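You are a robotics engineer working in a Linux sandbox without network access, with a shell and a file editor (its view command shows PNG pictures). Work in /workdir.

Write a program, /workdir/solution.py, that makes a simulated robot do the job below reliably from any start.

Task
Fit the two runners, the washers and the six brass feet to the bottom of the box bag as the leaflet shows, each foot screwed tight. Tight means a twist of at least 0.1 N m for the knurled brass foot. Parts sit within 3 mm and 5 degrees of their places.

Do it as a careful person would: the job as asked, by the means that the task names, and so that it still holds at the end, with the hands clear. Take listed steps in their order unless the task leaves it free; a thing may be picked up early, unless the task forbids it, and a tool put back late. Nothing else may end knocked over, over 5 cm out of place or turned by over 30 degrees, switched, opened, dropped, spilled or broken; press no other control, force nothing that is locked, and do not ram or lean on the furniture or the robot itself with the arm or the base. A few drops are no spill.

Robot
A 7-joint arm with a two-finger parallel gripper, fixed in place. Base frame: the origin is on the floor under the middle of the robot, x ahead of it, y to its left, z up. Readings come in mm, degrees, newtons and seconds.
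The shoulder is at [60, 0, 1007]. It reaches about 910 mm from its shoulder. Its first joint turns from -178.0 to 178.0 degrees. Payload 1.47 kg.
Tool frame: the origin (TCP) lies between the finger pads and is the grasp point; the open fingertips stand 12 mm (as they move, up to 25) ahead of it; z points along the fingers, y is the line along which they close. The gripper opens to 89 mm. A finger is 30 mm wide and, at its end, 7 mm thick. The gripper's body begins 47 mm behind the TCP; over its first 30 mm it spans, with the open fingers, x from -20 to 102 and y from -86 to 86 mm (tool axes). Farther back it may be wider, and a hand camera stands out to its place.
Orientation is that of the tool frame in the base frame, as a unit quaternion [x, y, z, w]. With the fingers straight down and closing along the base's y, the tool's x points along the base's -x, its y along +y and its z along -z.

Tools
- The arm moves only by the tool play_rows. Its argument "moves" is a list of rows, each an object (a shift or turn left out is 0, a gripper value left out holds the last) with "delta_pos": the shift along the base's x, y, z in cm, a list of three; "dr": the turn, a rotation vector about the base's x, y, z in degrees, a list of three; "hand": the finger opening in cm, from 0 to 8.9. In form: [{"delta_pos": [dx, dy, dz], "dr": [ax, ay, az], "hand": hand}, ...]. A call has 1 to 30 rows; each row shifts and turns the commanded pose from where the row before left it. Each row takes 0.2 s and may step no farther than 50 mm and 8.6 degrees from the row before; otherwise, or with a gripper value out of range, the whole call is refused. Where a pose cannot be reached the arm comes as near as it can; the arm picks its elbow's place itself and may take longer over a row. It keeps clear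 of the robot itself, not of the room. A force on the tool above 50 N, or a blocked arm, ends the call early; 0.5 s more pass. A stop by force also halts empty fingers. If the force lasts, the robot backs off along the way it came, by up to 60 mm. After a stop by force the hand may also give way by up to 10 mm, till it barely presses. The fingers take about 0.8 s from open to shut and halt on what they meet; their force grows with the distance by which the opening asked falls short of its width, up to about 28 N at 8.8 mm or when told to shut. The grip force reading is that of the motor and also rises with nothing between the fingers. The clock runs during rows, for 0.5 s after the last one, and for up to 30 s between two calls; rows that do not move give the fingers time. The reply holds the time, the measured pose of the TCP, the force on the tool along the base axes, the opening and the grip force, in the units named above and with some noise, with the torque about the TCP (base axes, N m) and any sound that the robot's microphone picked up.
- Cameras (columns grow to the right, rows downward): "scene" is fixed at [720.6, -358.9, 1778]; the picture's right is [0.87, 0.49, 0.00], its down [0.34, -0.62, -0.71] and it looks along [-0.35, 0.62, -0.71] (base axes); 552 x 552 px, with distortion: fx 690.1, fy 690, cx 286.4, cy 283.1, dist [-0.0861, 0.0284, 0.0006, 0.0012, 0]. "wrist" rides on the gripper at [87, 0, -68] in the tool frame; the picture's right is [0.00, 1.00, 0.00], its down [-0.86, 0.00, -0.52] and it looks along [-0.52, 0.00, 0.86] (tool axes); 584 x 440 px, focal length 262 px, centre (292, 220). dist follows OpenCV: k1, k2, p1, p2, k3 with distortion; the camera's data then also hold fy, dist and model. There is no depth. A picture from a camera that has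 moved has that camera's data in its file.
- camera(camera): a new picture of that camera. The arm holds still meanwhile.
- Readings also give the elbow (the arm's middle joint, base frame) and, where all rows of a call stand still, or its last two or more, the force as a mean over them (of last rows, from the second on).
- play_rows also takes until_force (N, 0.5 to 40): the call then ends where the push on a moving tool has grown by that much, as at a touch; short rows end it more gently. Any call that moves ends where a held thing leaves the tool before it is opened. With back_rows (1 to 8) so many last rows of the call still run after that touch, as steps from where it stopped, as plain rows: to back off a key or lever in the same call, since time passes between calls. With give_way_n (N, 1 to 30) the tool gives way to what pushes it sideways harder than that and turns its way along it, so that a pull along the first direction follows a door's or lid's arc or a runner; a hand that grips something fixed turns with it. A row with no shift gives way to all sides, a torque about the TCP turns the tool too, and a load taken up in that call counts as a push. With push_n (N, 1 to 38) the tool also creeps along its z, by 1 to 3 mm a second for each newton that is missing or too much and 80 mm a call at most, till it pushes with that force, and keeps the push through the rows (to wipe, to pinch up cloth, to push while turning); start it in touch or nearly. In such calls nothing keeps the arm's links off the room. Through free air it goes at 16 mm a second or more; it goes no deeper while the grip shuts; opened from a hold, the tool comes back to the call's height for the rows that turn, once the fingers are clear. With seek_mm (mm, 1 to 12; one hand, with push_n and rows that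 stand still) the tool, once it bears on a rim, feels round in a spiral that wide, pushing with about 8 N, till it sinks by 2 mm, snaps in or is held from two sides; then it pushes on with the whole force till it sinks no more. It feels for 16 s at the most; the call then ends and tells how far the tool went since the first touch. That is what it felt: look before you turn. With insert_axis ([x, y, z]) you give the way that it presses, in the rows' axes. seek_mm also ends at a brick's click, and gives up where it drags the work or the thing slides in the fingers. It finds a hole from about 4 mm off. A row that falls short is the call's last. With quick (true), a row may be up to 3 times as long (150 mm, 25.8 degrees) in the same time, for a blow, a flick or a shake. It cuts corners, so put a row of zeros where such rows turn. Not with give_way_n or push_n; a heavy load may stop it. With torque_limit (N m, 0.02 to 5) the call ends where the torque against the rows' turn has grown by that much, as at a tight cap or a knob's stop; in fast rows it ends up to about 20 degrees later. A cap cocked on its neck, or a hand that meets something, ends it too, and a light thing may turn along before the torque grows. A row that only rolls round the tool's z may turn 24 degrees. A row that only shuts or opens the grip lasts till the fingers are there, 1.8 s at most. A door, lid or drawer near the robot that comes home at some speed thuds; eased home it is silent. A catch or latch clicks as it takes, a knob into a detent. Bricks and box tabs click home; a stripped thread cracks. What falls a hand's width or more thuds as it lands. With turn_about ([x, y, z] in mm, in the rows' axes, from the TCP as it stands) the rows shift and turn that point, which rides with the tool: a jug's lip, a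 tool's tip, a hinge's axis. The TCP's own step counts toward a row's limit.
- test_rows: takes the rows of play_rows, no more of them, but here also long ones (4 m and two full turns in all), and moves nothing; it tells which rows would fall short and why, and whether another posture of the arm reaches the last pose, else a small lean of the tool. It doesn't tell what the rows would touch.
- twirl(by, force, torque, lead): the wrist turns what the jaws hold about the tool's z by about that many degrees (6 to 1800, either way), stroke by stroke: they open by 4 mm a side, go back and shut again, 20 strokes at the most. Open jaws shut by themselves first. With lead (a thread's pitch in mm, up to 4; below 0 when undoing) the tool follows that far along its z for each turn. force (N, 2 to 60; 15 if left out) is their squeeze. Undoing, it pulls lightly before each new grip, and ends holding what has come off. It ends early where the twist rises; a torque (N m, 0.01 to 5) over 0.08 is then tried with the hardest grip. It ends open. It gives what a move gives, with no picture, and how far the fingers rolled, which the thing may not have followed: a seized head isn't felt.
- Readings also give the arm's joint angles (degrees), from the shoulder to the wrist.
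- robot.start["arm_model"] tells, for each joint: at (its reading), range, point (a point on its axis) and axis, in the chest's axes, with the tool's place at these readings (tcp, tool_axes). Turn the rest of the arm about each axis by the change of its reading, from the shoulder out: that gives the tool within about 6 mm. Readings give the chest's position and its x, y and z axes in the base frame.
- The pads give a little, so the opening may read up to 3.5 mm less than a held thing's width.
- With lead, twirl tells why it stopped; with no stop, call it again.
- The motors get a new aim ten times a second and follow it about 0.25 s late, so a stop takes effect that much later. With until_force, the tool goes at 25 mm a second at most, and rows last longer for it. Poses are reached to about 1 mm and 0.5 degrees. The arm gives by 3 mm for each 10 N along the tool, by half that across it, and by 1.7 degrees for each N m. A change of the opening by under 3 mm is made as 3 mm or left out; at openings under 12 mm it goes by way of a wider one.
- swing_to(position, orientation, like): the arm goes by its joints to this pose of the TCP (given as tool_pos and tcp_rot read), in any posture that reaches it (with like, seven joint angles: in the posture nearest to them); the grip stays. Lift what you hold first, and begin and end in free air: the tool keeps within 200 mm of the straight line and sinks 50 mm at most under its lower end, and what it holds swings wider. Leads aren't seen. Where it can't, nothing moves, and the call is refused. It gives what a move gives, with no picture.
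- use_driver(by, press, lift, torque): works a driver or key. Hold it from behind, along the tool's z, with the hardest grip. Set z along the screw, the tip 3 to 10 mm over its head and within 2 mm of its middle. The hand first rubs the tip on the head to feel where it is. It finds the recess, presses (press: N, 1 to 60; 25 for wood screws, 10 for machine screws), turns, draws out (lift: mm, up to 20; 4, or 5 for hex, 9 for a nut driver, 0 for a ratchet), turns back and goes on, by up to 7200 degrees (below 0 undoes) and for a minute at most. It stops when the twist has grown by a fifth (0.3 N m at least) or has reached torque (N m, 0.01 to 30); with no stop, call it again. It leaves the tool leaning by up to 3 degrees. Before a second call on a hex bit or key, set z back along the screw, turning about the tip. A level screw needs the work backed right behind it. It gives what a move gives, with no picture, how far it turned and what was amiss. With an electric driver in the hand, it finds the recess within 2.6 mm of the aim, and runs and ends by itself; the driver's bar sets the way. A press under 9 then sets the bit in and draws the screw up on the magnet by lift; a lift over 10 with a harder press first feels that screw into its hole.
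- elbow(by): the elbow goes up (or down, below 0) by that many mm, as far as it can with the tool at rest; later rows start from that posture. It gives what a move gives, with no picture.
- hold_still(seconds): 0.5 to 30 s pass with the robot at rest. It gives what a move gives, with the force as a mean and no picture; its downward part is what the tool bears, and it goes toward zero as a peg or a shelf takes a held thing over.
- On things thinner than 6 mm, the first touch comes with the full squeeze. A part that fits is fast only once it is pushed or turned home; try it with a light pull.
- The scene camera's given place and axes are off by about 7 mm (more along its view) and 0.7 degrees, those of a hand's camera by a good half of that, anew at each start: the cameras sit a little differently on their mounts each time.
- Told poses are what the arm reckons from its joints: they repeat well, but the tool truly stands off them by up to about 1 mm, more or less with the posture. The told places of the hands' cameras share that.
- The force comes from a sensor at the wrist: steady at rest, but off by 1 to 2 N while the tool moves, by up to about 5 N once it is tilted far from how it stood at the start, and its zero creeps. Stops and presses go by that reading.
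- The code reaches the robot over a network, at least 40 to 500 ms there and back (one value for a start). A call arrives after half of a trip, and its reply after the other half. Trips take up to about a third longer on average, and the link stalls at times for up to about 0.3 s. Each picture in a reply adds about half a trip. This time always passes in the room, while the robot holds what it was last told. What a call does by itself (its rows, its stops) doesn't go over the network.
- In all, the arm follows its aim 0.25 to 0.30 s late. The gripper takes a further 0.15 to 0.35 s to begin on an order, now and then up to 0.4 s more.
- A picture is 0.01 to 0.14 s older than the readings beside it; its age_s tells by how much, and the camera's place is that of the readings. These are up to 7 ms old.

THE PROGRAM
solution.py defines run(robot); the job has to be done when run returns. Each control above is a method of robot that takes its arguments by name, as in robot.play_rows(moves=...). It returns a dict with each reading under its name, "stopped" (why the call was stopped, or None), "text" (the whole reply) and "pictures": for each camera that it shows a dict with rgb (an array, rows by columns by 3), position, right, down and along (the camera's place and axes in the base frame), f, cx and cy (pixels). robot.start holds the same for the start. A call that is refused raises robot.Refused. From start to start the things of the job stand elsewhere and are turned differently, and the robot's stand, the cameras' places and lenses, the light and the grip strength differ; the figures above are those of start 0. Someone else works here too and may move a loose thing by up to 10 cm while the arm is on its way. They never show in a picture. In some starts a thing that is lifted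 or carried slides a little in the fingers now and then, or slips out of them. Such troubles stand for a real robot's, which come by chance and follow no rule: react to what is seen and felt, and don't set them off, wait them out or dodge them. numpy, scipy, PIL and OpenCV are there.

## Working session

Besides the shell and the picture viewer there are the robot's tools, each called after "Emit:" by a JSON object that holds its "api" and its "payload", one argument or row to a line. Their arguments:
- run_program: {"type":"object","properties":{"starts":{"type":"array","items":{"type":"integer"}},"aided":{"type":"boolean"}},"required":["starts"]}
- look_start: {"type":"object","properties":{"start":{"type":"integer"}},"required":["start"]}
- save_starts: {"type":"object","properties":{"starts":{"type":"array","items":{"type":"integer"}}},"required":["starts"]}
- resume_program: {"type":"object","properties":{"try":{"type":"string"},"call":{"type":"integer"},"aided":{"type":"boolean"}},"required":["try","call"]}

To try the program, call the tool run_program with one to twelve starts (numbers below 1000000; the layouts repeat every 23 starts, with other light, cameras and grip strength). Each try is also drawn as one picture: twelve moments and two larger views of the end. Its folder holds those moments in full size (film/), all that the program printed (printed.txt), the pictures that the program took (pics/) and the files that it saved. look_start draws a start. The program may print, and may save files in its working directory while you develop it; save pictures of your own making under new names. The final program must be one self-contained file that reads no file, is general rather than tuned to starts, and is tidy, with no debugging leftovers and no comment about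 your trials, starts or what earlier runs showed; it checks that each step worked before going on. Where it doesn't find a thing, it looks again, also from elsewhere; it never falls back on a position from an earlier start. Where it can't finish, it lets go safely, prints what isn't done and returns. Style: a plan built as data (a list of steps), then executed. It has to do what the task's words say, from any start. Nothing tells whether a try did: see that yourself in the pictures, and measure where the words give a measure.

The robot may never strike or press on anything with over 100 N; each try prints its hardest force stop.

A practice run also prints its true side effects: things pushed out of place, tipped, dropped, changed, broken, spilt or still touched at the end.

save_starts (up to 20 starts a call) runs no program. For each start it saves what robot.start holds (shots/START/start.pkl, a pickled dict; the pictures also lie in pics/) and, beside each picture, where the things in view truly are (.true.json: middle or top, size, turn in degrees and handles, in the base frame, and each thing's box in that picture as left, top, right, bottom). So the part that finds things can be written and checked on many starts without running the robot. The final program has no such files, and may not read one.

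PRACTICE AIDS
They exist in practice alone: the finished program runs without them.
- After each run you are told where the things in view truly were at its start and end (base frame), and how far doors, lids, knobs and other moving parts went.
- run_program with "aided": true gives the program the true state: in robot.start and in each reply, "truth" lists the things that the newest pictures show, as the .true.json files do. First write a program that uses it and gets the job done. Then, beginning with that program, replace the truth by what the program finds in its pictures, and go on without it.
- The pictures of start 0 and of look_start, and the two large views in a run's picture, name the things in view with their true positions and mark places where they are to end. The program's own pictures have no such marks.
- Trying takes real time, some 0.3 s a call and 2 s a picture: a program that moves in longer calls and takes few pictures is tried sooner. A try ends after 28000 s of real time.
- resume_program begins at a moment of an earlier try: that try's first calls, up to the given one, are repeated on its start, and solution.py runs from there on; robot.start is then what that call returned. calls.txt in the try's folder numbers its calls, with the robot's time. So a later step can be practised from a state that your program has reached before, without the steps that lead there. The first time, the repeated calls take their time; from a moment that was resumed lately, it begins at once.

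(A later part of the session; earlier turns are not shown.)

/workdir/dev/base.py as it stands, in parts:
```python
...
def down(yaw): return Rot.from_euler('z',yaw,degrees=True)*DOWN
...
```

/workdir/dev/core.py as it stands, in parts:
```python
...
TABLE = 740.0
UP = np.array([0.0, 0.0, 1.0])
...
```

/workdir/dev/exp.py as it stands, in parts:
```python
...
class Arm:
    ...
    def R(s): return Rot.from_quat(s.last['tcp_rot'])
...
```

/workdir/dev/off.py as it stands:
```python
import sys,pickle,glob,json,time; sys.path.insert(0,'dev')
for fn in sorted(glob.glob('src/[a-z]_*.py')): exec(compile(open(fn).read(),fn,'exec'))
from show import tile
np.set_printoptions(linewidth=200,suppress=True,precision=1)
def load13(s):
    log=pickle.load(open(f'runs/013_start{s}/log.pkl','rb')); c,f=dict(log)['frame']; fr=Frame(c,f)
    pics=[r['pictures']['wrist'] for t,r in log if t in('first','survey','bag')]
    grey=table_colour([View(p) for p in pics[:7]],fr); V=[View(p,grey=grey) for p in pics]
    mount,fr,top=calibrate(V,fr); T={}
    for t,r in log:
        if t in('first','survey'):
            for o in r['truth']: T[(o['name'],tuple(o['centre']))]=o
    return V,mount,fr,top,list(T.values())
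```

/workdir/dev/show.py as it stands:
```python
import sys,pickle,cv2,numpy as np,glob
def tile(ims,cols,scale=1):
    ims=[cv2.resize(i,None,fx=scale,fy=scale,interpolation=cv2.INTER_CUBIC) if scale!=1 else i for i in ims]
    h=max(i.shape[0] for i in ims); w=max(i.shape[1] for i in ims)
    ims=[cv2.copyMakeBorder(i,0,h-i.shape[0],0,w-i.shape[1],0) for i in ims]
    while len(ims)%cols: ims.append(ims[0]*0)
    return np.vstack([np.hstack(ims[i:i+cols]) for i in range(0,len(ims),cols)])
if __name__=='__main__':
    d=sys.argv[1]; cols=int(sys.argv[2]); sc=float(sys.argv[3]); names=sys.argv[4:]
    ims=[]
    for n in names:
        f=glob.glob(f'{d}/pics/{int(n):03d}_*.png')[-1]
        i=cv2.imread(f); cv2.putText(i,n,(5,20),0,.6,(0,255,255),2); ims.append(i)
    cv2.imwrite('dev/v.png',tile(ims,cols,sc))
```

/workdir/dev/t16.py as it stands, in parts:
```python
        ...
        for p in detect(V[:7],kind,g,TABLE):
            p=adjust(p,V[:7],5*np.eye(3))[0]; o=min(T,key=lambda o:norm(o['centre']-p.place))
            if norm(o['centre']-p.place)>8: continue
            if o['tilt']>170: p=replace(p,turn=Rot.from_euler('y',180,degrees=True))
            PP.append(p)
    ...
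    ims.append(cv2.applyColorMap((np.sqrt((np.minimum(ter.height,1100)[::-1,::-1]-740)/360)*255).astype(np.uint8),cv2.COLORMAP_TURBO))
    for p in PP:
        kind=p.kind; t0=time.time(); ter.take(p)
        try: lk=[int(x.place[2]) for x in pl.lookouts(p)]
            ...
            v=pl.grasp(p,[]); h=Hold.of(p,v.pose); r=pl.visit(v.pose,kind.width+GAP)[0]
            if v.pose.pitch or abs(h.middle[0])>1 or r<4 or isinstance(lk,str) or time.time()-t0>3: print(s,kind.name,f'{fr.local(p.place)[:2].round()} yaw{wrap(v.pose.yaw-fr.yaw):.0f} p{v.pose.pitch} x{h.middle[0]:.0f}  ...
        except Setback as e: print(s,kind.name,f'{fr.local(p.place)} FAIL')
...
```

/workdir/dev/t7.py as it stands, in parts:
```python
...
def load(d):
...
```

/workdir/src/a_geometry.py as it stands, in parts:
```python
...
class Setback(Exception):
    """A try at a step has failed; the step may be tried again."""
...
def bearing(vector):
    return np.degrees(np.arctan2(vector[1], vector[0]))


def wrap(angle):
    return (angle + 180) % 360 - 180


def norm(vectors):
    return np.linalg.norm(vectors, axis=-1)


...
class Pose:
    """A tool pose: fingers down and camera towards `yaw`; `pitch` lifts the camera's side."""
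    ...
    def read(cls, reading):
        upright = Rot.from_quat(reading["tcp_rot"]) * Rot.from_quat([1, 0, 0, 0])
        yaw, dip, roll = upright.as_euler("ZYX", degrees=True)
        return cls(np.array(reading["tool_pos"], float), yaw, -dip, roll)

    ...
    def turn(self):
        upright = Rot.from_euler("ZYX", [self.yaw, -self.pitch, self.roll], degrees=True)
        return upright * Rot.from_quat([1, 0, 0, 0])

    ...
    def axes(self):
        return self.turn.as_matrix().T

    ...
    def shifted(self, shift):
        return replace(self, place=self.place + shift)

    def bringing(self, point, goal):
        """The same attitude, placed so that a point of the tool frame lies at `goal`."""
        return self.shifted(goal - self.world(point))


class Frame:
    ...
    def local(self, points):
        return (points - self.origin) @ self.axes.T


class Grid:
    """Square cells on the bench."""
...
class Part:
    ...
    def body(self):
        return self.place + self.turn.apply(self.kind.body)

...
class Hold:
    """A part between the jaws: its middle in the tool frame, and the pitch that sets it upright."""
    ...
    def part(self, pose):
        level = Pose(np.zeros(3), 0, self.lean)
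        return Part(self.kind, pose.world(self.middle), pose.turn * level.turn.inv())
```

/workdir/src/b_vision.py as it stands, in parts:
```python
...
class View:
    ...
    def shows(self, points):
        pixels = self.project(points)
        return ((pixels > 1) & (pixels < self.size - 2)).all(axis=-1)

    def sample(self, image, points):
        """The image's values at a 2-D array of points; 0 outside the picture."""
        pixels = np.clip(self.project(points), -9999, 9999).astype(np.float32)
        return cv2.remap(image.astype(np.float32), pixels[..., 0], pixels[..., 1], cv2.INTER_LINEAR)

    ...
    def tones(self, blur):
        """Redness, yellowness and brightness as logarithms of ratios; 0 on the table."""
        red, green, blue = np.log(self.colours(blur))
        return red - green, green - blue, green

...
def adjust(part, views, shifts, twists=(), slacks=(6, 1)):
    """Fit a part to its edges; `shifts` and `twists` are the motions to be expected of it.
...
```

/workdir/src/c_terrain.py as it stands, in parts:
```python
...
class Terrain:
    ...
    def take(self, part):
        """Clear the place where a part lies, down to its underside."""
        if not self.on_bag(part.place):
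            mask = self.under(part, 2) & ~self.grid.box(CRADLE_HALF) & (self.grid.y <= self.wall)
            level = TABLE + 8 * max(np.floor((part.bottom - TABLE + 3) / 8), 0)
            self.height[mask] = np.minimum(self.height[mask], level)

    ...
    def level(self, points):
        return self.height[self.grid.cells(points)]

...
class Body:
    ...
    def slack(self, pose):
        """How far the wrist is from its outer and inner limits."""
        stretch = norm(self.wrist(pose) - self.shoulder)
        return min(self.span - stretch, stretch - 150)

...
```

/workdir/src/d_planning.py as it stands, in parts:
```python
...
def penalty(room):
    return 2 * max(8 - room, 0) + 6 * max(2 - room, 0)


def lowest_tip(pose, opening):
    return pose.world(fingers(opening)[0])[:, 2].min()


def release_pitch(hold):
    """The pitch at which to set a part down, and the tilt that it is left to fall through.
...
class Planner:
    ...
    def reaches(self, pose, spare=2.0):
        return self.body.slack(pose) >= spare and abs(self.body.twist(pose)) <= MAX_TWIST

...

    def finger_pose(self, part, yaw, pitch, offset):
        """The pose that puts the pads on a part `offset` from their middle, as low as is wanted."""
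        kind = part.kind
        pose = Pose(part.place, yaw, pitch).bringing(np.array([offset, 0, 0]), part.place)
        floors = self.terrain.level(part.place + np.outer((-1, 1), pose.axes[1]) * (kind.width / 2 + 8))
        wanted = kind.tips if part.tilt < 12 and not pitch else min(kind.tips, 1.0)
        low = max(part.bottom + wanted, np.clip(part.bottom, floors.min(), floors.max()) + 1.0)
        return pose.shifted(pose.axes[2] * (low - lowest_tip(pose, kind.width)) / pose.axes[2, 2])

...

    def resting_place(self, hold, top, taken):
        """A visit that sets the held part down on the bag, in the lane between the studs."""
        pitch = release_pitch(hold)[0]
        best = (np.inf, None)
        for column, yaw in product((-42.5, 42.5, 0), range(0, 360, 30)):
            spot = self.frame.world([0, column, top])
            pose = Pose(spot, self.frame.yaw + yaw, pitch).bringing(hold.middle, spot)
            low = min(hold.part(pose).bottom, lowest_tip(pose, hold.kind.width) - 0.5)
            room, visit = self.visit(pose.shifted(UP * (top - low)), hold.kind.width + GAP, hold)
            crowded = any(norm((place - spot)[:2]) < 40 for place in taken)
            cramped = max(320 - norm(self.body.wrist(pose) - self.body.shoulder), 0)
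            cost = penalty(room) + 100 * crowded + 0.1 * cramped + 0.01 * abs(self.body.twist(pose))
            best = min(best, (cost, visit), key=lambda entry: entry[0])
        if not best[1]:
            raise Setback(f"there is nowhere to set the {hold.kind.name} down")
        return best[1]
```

View /workdir/dev/v.png

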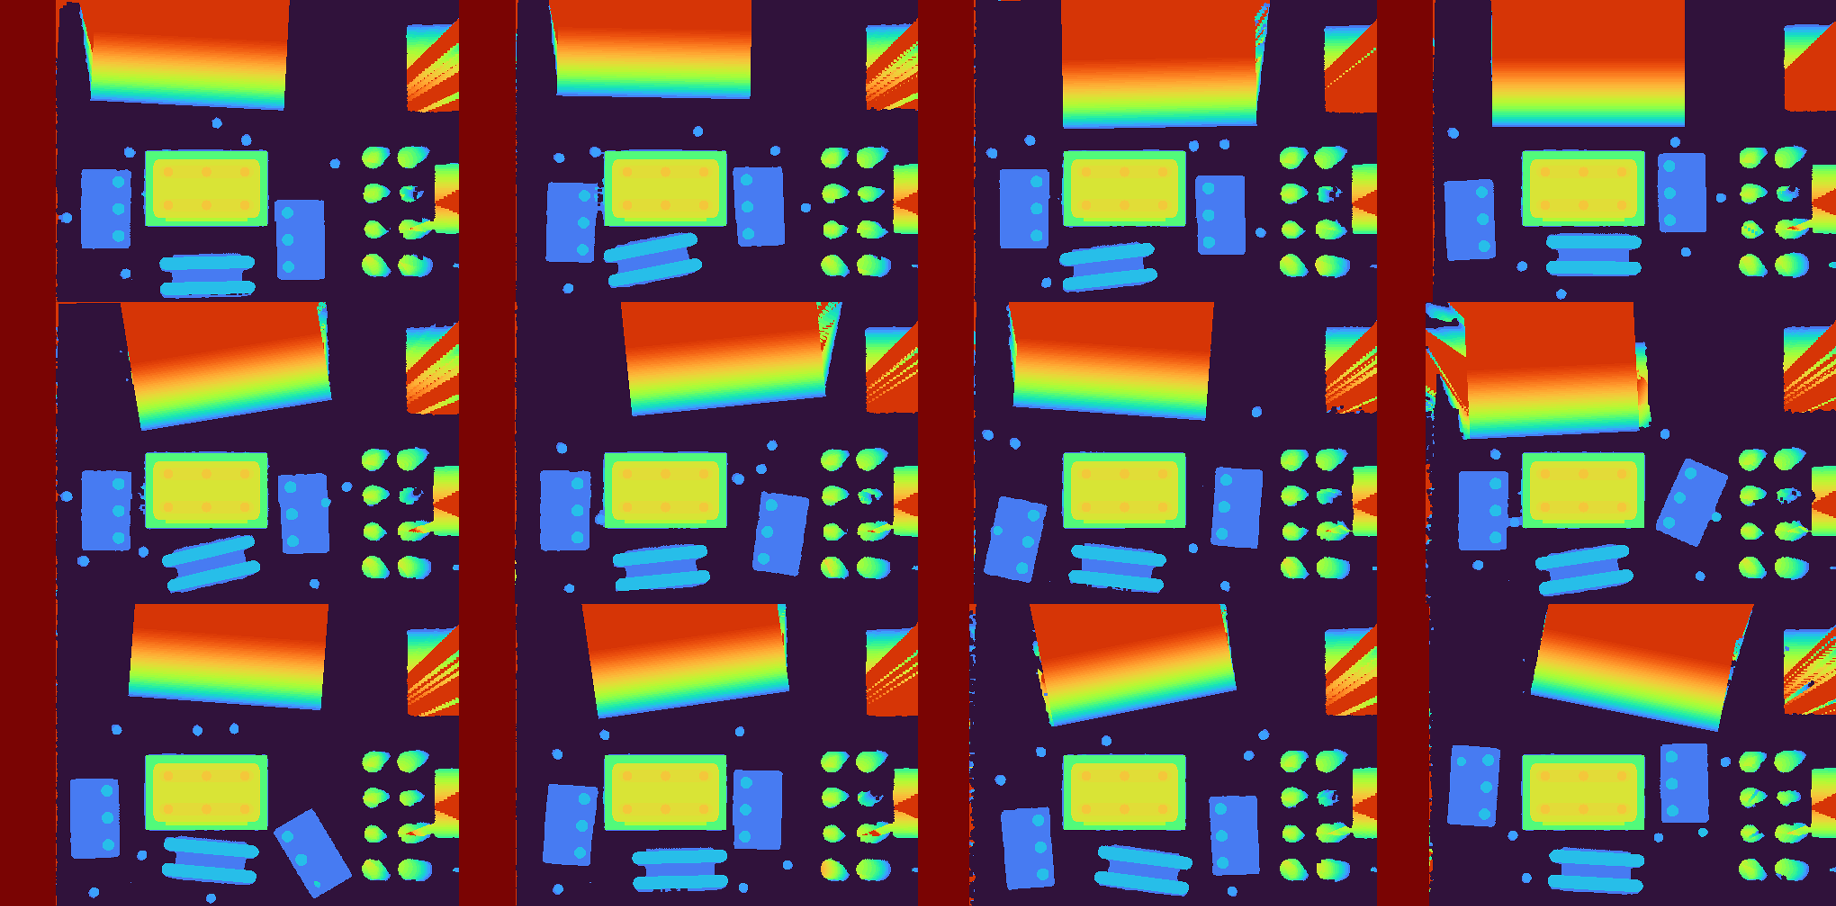

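```bash
cd /workdir && python3 - <<'E'
p='src/c_terrain.py'; s=open(p).read()
s=s.replace('''            level = TABLE + 8 * max(np.floor((part.bottom - TABLE + 3) / 8), 0)
''','''            level = TABLE if part.bottom < TABLE + 4 else BOARD
''').replace('"""Clear the place where a part lies, down to its underside."""','"""Clear the place where a part lies, down to the table or board under it."""')
open(p,'w').write(s)
p='src/d_planning.py'; s=open(p).read()
a=s.index('    def finger_pose'); b=s.index('    def resting_place')
s=s[:a]+'''    def finger_pose(self, part, yaw, pitch, roll, offset):
        """The pose that puts the pads on a part `offset` from their middle, as low as is wanted."""
        kind = part.kind
        pose = Pose(part.place, yaw, pitch, roll).bringing(np.array([offset, 0, 0]), part.place)
        floors = self.terrain.level(part.place + np.outer((-1, 1), pose.axes[1]) * (kind.width / 2 + 8))
        wanted = -7.0 if roll else kind.tips if part.tilt < 12 and not pitch else min(kind.tips, 1.0)
        low = max(part.bottom + wanted, min(max(part.bottom, floors.min()), floors.max()) + 1.0)
        return pose.shifted(pose.axes[2] * (low - lowest_tip(pose, kind.width + GAP)) / pose.axes[2, 2])

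    def grip_cost(self, part, pose):
        """How poor a grip is: little of the part on the pads, or awkward to set down."""
        hold = Hold.of(part, pose)
        held = hold.part(pose)
        across = np.cross(held.axis, pose.axes[1])
        line = held.place + np.linspace(*part.kind.side, 12)[:, None] * held.axis
        strip = (np.stack([line - 2 * across, line + 2 * across]) - pose.place) @ pose.axes.T
        share = ((np.abs(strip[..., 0]) < FINGER_HALF - 1) & (strip[..., 2] < FINGER_TIP)).all(0).mean()
        pitch, fall, upright = release_pitch(hold)
        release = replace(pose, pitch=pitch, roll=0)
        drop = hold.part(release).bottom - lowest_tip(release, part.kind.width)
        if share < 0.4 or fall > (35 if upright else 16) or drop > 7:
            return np.inf
        return 8 * (1 - share) + 0.4 * fall + max(drop - 1, 0) + (0 if upright else 15)

    def grasp(self, part, shunned):
        """The best visit that takes the part, avoiding attitudes that have failed on it."""
        kind = part.kind
        pitches = (0, 4, 8, 12, 16, 22, 30, 38, 44, 50, -5, -10, -15, -20)
        offsets = (0, -6, -11, 6, 11)
        if kind is RUNNER:
            yaws, pitches, offsets = bearing(part.turn.apply([1, 0, 0])) + np.array([0, 180]), (0, 8, -8), (0,)
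        elif 12 < part.tilt < 168:
            yaws = bearing(part.axis) + np.array([0, 180])
        else:
            yaws = self.frame.yaw + np.arange(0, 360, 15)
        azimuth = self.body.azimuth(part.place)

        def plainness(option):
            yaw, pitch, roll, offset = option
            regrip = 6 if kind is FOOT and (pitch or roll or offset) else 0
            tried = sum(abs(wrap(yaw - pose.yaw)) < 25 and abs(pitch - pose.pitch) < 6 for pose in shunned)
            return (0.15 * abs(pitch) + 0.5 * abs(roll) + 0.2 * abs(offset) + 0.01 * abs(wrap(yaw - azimuth))
                    + regrip + 30 * tried)

        best = (120.0, None)
        for option in sorted(product(yaws, pitches, (0, 7, -7, 13, -13, 18, -18), offsets), key=plainness):
            cost = plainness(option)
            if cost >= best[0]:
                break
            pose = self.finger_pose(part, *option)
            if not self.reaches(pose):
                continue
            cost += penalty(self.room([pose], kind.width + GAP)) + 0.3 * max(12 - self.body.slack(pose), 0)
            if cost < best[0]:
                cost += self.grip_cost(part, pose)
            if cost < best[0]:
                room, visit = self.visit(pose, kind.width + GAP)
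                cost += penalty(room) - penalty(self.room([pose], kind.width + GAP))
                best = min(best, (cost, visit), key=lambda entry: entry[0])
        if not best[1]:
            raise Setback(f"the {kind.name} cannot be reached where it lies")
        return best[1]

'''+s[b:]
open(p,'w').write(s)
s=open('dev/t16.py').read()
s=s.replace("p=adjust(p,V[:7],5*np.eye(3))[0]; o=min(T,key=lambda o:norm(o['centre']-p.place))","o=min(T,key=lambda o:norm(o['centre']-p.place))").replace("            if o['tilt']>170","            p=replace(p,place=np.array(o['centre'])-(0.25*UP if kind is FOOT else 0))\n            if o['tilt']>170").replace("if v.pose.pitch or","if v.pose.roll or r<6 or").replace(" or abs(h.middle[0])>1 or r<4","").replace("p{v.pose.pitch}","p{v.pose.pitch} r{v.pose.roll} z{h.middle[2]:.0f}").replace("t0>3","t0>8")
s=s.replace("    for p in PP:\n","    PP.sort(key=lambda p:(STACK.index(p.kind),fr.local(p.place)[0]))\n    for p in PP:\n")
open('dev/t16.py','w').write(s)
E
python3 dev/t16.py 1 3 7 9 10 11 12 13 15 18 19 20
python3 - <<'E'
import json,glob,numpy as np
for s in range(23):
    T={}
    for f in glob.glob(f'/workdir/shots/{s}/pics/*.true.json'):
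        d=json.load(open(f))
        for o in (d if isinstance(d,list) else d['things']): T[(o['name'],tuple(o['centre']))]=o
    b=[o for o in T.values() if 'bag' in o['name'] and 'cradle' not in o['name']][0]
    a=np.radians((b['yaw']+90+90)%180-90); R=np.array([[np.cos(a),np.sin(a)],[-np.sin(a),np.cos(a)]]); out=[]
    for o in T.values():
        q=R@(np.array(o['centre'][:2])-b['centre'][:2])-[4,0]
        d=np.hypot(*np.maximum(np.abs(q)-[83,135],0))
        if 'foot' in o['name'] and (d<28 or q[1]>290 or o['tilt']>5): out.append(('F',q.round().tolist(),int(d),o['tilt']))
        if 'leather runner' in o['name'] and q[0]>-138: out.append(('R',q.round().tolist()))
    print(s,out) if out else 0
E
```

```text
1 foot [-65. 308.] yaw-75 p-20 r0 z22 x6 room-1 sl120 NOLOOK 6.1s
1 foot [ 80. 170.] yaw60 p0 r0 z21 x0 room5 sl54 [818, 839] 0.4s
1 foot [106. -89.] yaw30 p-5 r0 z22 x-11 room5 sl85 [858, 879] 4.1s
1 foot [144. -24.] yaw45 p0 r0 z21 x0 room5 sl69 [839, 839] 0.2s
3 runner [-131.   34.] yaw101 p0 r-13 z21 x-0 room7 sl218 [830, 830] 0.3s
3 foot [ 80. 156.] yaw-75 p0 r7 z22 x6 room3 sl12 [818, 903] 3.9s
3 foot [126. -73.] yaw0 p0 r0 z21 x0 room5 sl22 [839, 839] 0.3s
7 runner [-145.   39.] yaw97 p0 r-7 z18 x-0 room12 sl233 [830, 851] 0.1s
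7 foot [ 79. 293.] yaw45 p38 r7 z23 x-11 room-6 sl6 NOLOOK 1.8s
9 runner [-119.  -23.] yaw90 p0 r-18 z23 x-0 room7 sl21 [851, 891] 0.2s
10 runner [-134.   -4.] yaw103 p0 r-13 z21 x-0 room9 sl239 [830, 830] 0.3s
10 foot [-13. 309.] yaw90 p44 r0 z21 x-11 room-3 sl23 [818, 818] 2.7s
10 foot [   9. -311.] yaw-90 p0 r0 z21 x0 room5 sl99 [818, 818] 0.6s
11 runner [-144.   12.] yaw96 p0 r-7 z18 x0 room11 sl230 [830, 851] 0.2s
11 foot [-63. 144.] yaw90 p-5 r-7 z24 x-11 room-1 sl115 [818, 818] 7.1s
12 runner [-144.   13.] yaw84 p0 r-7 z18 x0 room11 sl216 [851, 851] 0.2s
12 foot [123. 301.] yaw45 p38 r7 z23 x-11 room-1 sl14 NOLOOK 2.1s
13 foot [-70. 154.] yaw90 p0 r-13 z24 x-0 room1 sl215 [818, 818] 7.2s
15 runner [-123.  -11.] yaw85 p0 r-18 z23 x0 room11 sl214 [830, 851] 0.3s
15 foot [137.  20.] yaw45 p16 r0 z20 x-11 room3 sl4 [818, 903] 3.2s
18 runner [-143.  -32.] yaw92 p0 r-7 z18 x-0 room11 sl184 [851, 851] 0.2s
19 runner [-145.  -45.] yaw82 p0 r-7 z18 x-0 room11 sl153 [830, 891] 0.2s
19 foot [114.  40.] yaw-30 p0 r0 z21 x-11 room5 sl42 [879, 879] 3.2s
19 foot [ 126. -307.] yaw-30 p0 r0 z21 x0 room3 sl80 [818, 818] 1.0s
20 runner [-146.  -30.] yaw87 p0 r-7 z18 x0 room12 sl136 [851, 851] 0.1s
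20 foot [ -89. -266.] yaw-150 p-20 r0 z24 x0 room11 sl148 [818, 879] 8.2s
0 [('R', [-137.0, 3.0]), ('F', [77.0, -151.0], 15, 0)]Traceback (most recent call last):
  File "<stdin>", line 7, in <module>
IndexError: list index out of range
```

```bash
cd /workdir && cat > dev/tight.py <<'E'
import json,glob,numpy as np
for s in range(23):
    T={}
    for f in glob.glob(f'/workdir/shots/{s}/pics/*.true.json'):
        d=json.load(open(f))
        for o in (d if isinstance(d,list) else d['things']): T[(o['name'],tuple(o['centre']))]=o
    b=[o for o in T.values() if 'bag' in o['name'] and 'cradle' not in o['name']]
    if not b: print(s,'nobag'); continue
    b=b[0]
    a=np.radians((b['yaw']+90+90)%180-90); R=np.array([[np.cos(a),np.sin(a)],[-np.sin(a),np.cos(a)]]); out=[]
    for o in T.values():
        q=R@(np.array(o['centre'][:2])-b['centre'][:2])-[4,0]
        d=np.hypot(*np.maximum(np.abs(q)-[83,135],0))
        if 'foot' in o['name'] and (d<28 or q[1]>290 or o['tilt']>5): out.append(('F',q.round().tolist(),int(d),o['tilt']))
        if 'leather runner' in o['name'] and q[0]>-138: out.append(('R',q.round().tolist()))
    print(s,out) if out else 0
E
python3 dev/tight.py; python3 dev/show.py runs/013_start11 2 1.5 7 9
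```

```text
0 [('R', [-137.0, 3.0]), ('F', [77.0, -151.0], 15, 0)]
1 nobag
3 [('R', [-132.0, 33.0]), ('F', [79.0, 156.0], 20, 0)]
4 nobag
5 [('R', [-126.0, -29.0]), ('F', [-17.0, 299.0], 164, 0)]
6 nobag
7 nobag
8 nobag
9 [('R', [-120.0, -23.0])]
10 nobag
11 nobag
12 nobag
13 nobag
14 [('R', [-128.0, -43.0]), ('F', [-116.0, 293.0], 161, 0), ('F', [107.0, -125.0], 24, 0)]
15 nobag
16 nobag
17 nobag
18 nobag
19 nobag
20 [('F', [-97.0, 156.0], 25, 0), ('F', [-90.0, -265.0], 130, 180)]
21 nobag
22 nobagTraceback (most recent call last):
  File "/workdir/dev/show.py", line 12, in <module>
    f=glob.glob(f'{d}/pics/{int(n):03d}_*.png')[-1]
      ~~~~~~~~~~~~~~~~~~~~~~~~~~~~~~~~~~~~~~~~~^^^^
IndexError: list index out of range
```

```bash
cd /workdir && ls runs/013_start11/pics | head -5; python3 - <<'E'
import json,glob
for f in glob.glob('/workdir/shots/1/pics/*.true.json'):
    d=json.load(open(f)); print(f,[o['name'] for o in (d if isinstance(d,list) else d['things'])])
E
cat dev/lst2.py | head -30
```

```text
000_scene.json
000_scene.png
000_wrist.json
000_wrist.png
004_wrist.json
/workdir/shots/1/pics/000_wrist.true.json ['tan leather runner', 'tan leather runner', 'black washer', 'black washer', 'black washer', 'black washer', 'black washer', 'black washer', 'knurled brass foot', 'knurled brass foot', 'knurled brass foot', 'knurled brass foot', 'knurled brass foot', 'knurled brass foot', 'fittings board', 'red tint bottle']
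/workdir/shots/1/pics/000_scene.true.json ['tan leather runner', 'tan leather runner', 'black washer', 'black washer', 'black washer', 'black washer', 'black washer', 'black washer', 'knurled brass foot', 'knurled brass foot', 'knurled brass foot', 'knurled brass foot', 'knurled brass foot', 'knurled brass foot', 'fittings board', 'red tint bottle']
import json,pickle,cv2,numpy as np
rows=[]
for s in range(23):
    t=json.load(open(f'shots/{s}/pics/000_scene.true.json'))['things']
    d=pickle.load(open(f'shots/{s}/start.pkl','rb'))
    im=cv2.copyMakeBorder(d['pictures']['scene']['rgb'],20,20,20,20,0)
    print(s,[(x['tilt'],x['centre'][2], [k for k in x if k not in('name','centre','size','yaw','tilt','foot_top_z','box')]) for x in t if 'foot' in x['name']])
    r=[]
    for x in t:
        if 'foot' in x['name'] and 'box' in x:
            b=x['box'];cx=(b[0]+b[2])//2+20;cy=(b[1]+b[3])//2+20
            r.append(cv2.resize(im[cy-12:cy+12,cx-12:cx+12],(120,120),interpolation=cv2.INTER_CUBIC))
    while len(r)<6: r.append(np.zeros((120,120,3),np.uint8))
    rows.append(np.hstack(r))
rows.append(rows[-1]*0)
cv2.imwrite('dev/feet.png',np.hstack([np.vstack(rows[:12]),np.vstack(rows[12:])])[...,::-1])
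d=pickle.load(open(f'shots/13/start.pkl','rb'))
cv2.imwrite('dev/leaf.png',cv2.resize(d['pictures']['scene']['rgb'][0:270,190:510],None,fx=4,fy=4,interpolation=cv2.INTER_CUBIC)[...,::-1])
```

```bash
cd /workdir && python3 - <<'E'
import pickle,cv2,numpy as np,sys
sys.path.insert(0,'dev'); from show import tile
log=pickle.load(open('runs/013_start11/log.pkl','rb'))
P=[r['pictures']['wrist']['rgb'] for t,r in log if t=='survey']
cv2.imwrite('dev/v.png',tile([P[1][...,::-1],P[2][...,::-1]],2,1.5))
E
```

```text
(no output)
```

View /workdir/dev/v.png

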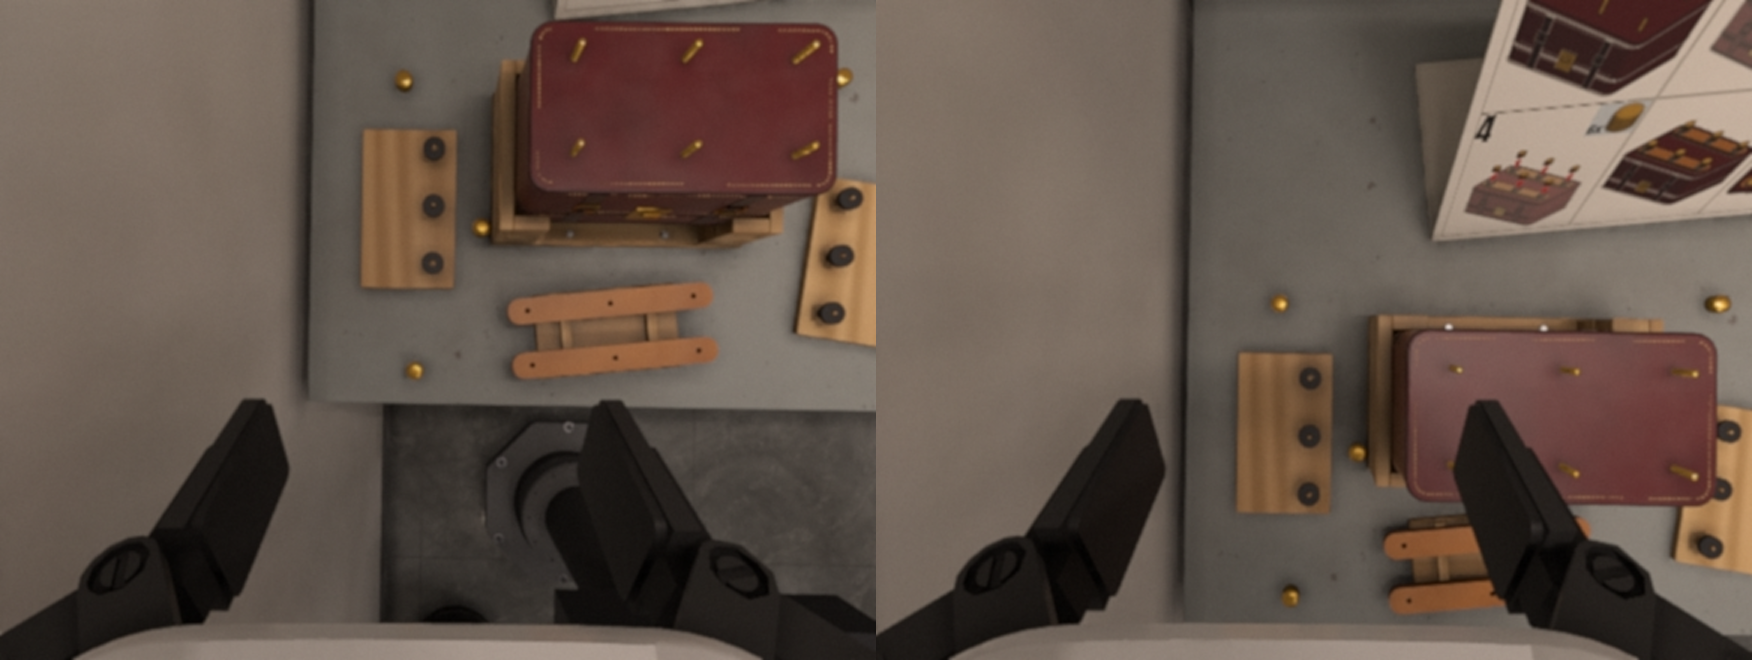

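```bash
cd /workdir && cat > dev/t18.py <<'E'
exec(open('dev/off.py').read())
for s in (1,3,7,9,10,11,12,13,15,18,19,20):
    V,mount,fr,top,T=load13(s); out=[]
    for level,xs in((TABLE,(-240,100)),(0,(-500,-420))):
        g=Grid(fr,xs,(200,460),2.0); G=[]
        for v in V[:7]:
            pts=g.points+UP*level; r,y,l=[v.sample(c,pts) for c in v.tones(1.0)]
            d=l[:,2:]-l[:,:-2]; d[~(v.shows(pts)[:,2:]&v.shows(pts)[:,:-2])]=np.nan; G.append(d)
        G=np.vstack(G if level else G[2:3]); p=np.nanpercentile(G,70 if level else 50,axis=0); i=np.nanargmin(p) if level else np.nanargmax(p)
        q=p.copy(); q[max(i-6,0):i+6]=0
        out+=[g.y[0,i+1],round(p[i],2),round(np.nanmin(q),2)]
    print(s,[float(x) for x in out])
E
python3 dev/t18.py 2>&1 | grep -v Warn | grep -v nanm
```

```text
1 [328.0, -0.23000000417232513, -0.009999999776482582, 354.0, 0.20000000298023224, -0.03999999910593033]
3 [328.0, -0.27000001072883606, -0.009999999776482582, 354.0, 0.2199999988079071, -0.05999999865889549]
7 [328.0, -0.25999999046325684, -0.009999999776482582, 354.0, 0.25999999046325684, -0.07000000029802322]
9 [328.0, -0.27000001072883606, -0.009999999776482582, 356.0, 0.23000000417232513, -0.05000000074505806]
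10 [328.0, -0.27000001072883606, -0.009999999776482582, 354.0, 0.20999999344348907, -0.07000000029802322]
11 [328.0, -0.23000000417232513, -0.009999999776482582, 356.0, 0.17000000178813934, -0.05000000074505806]
12 [328.0, -0.1899999976158142, -0.0, 354.0, 0.3100000023841858, -0.05000000074505806]
13 [328.0, -0.27000001072883606, -0.009999999776482582, 356.0, 0.23999999463558197, -0.05999999865889549]
15 [328.0, -0.25999999046325684, -0.0, 356.0, 0.20000000298023224, -0.03999999910593033]
18 [328.0, -0.27000001072883606, -0.009999999776482582, 356.0, 0.2199999988079071, -0.05000000074505806]
19 [328.0, -0.28999999165534973, -0.009999999776482582, 358.0, 0.23000000417232513, -0.05000000074505806]
20 [328.0, -0.27000001072883606, -0.009999999776482582, 356.0, 0.27000001072883606, -0.05999999865889549]
```

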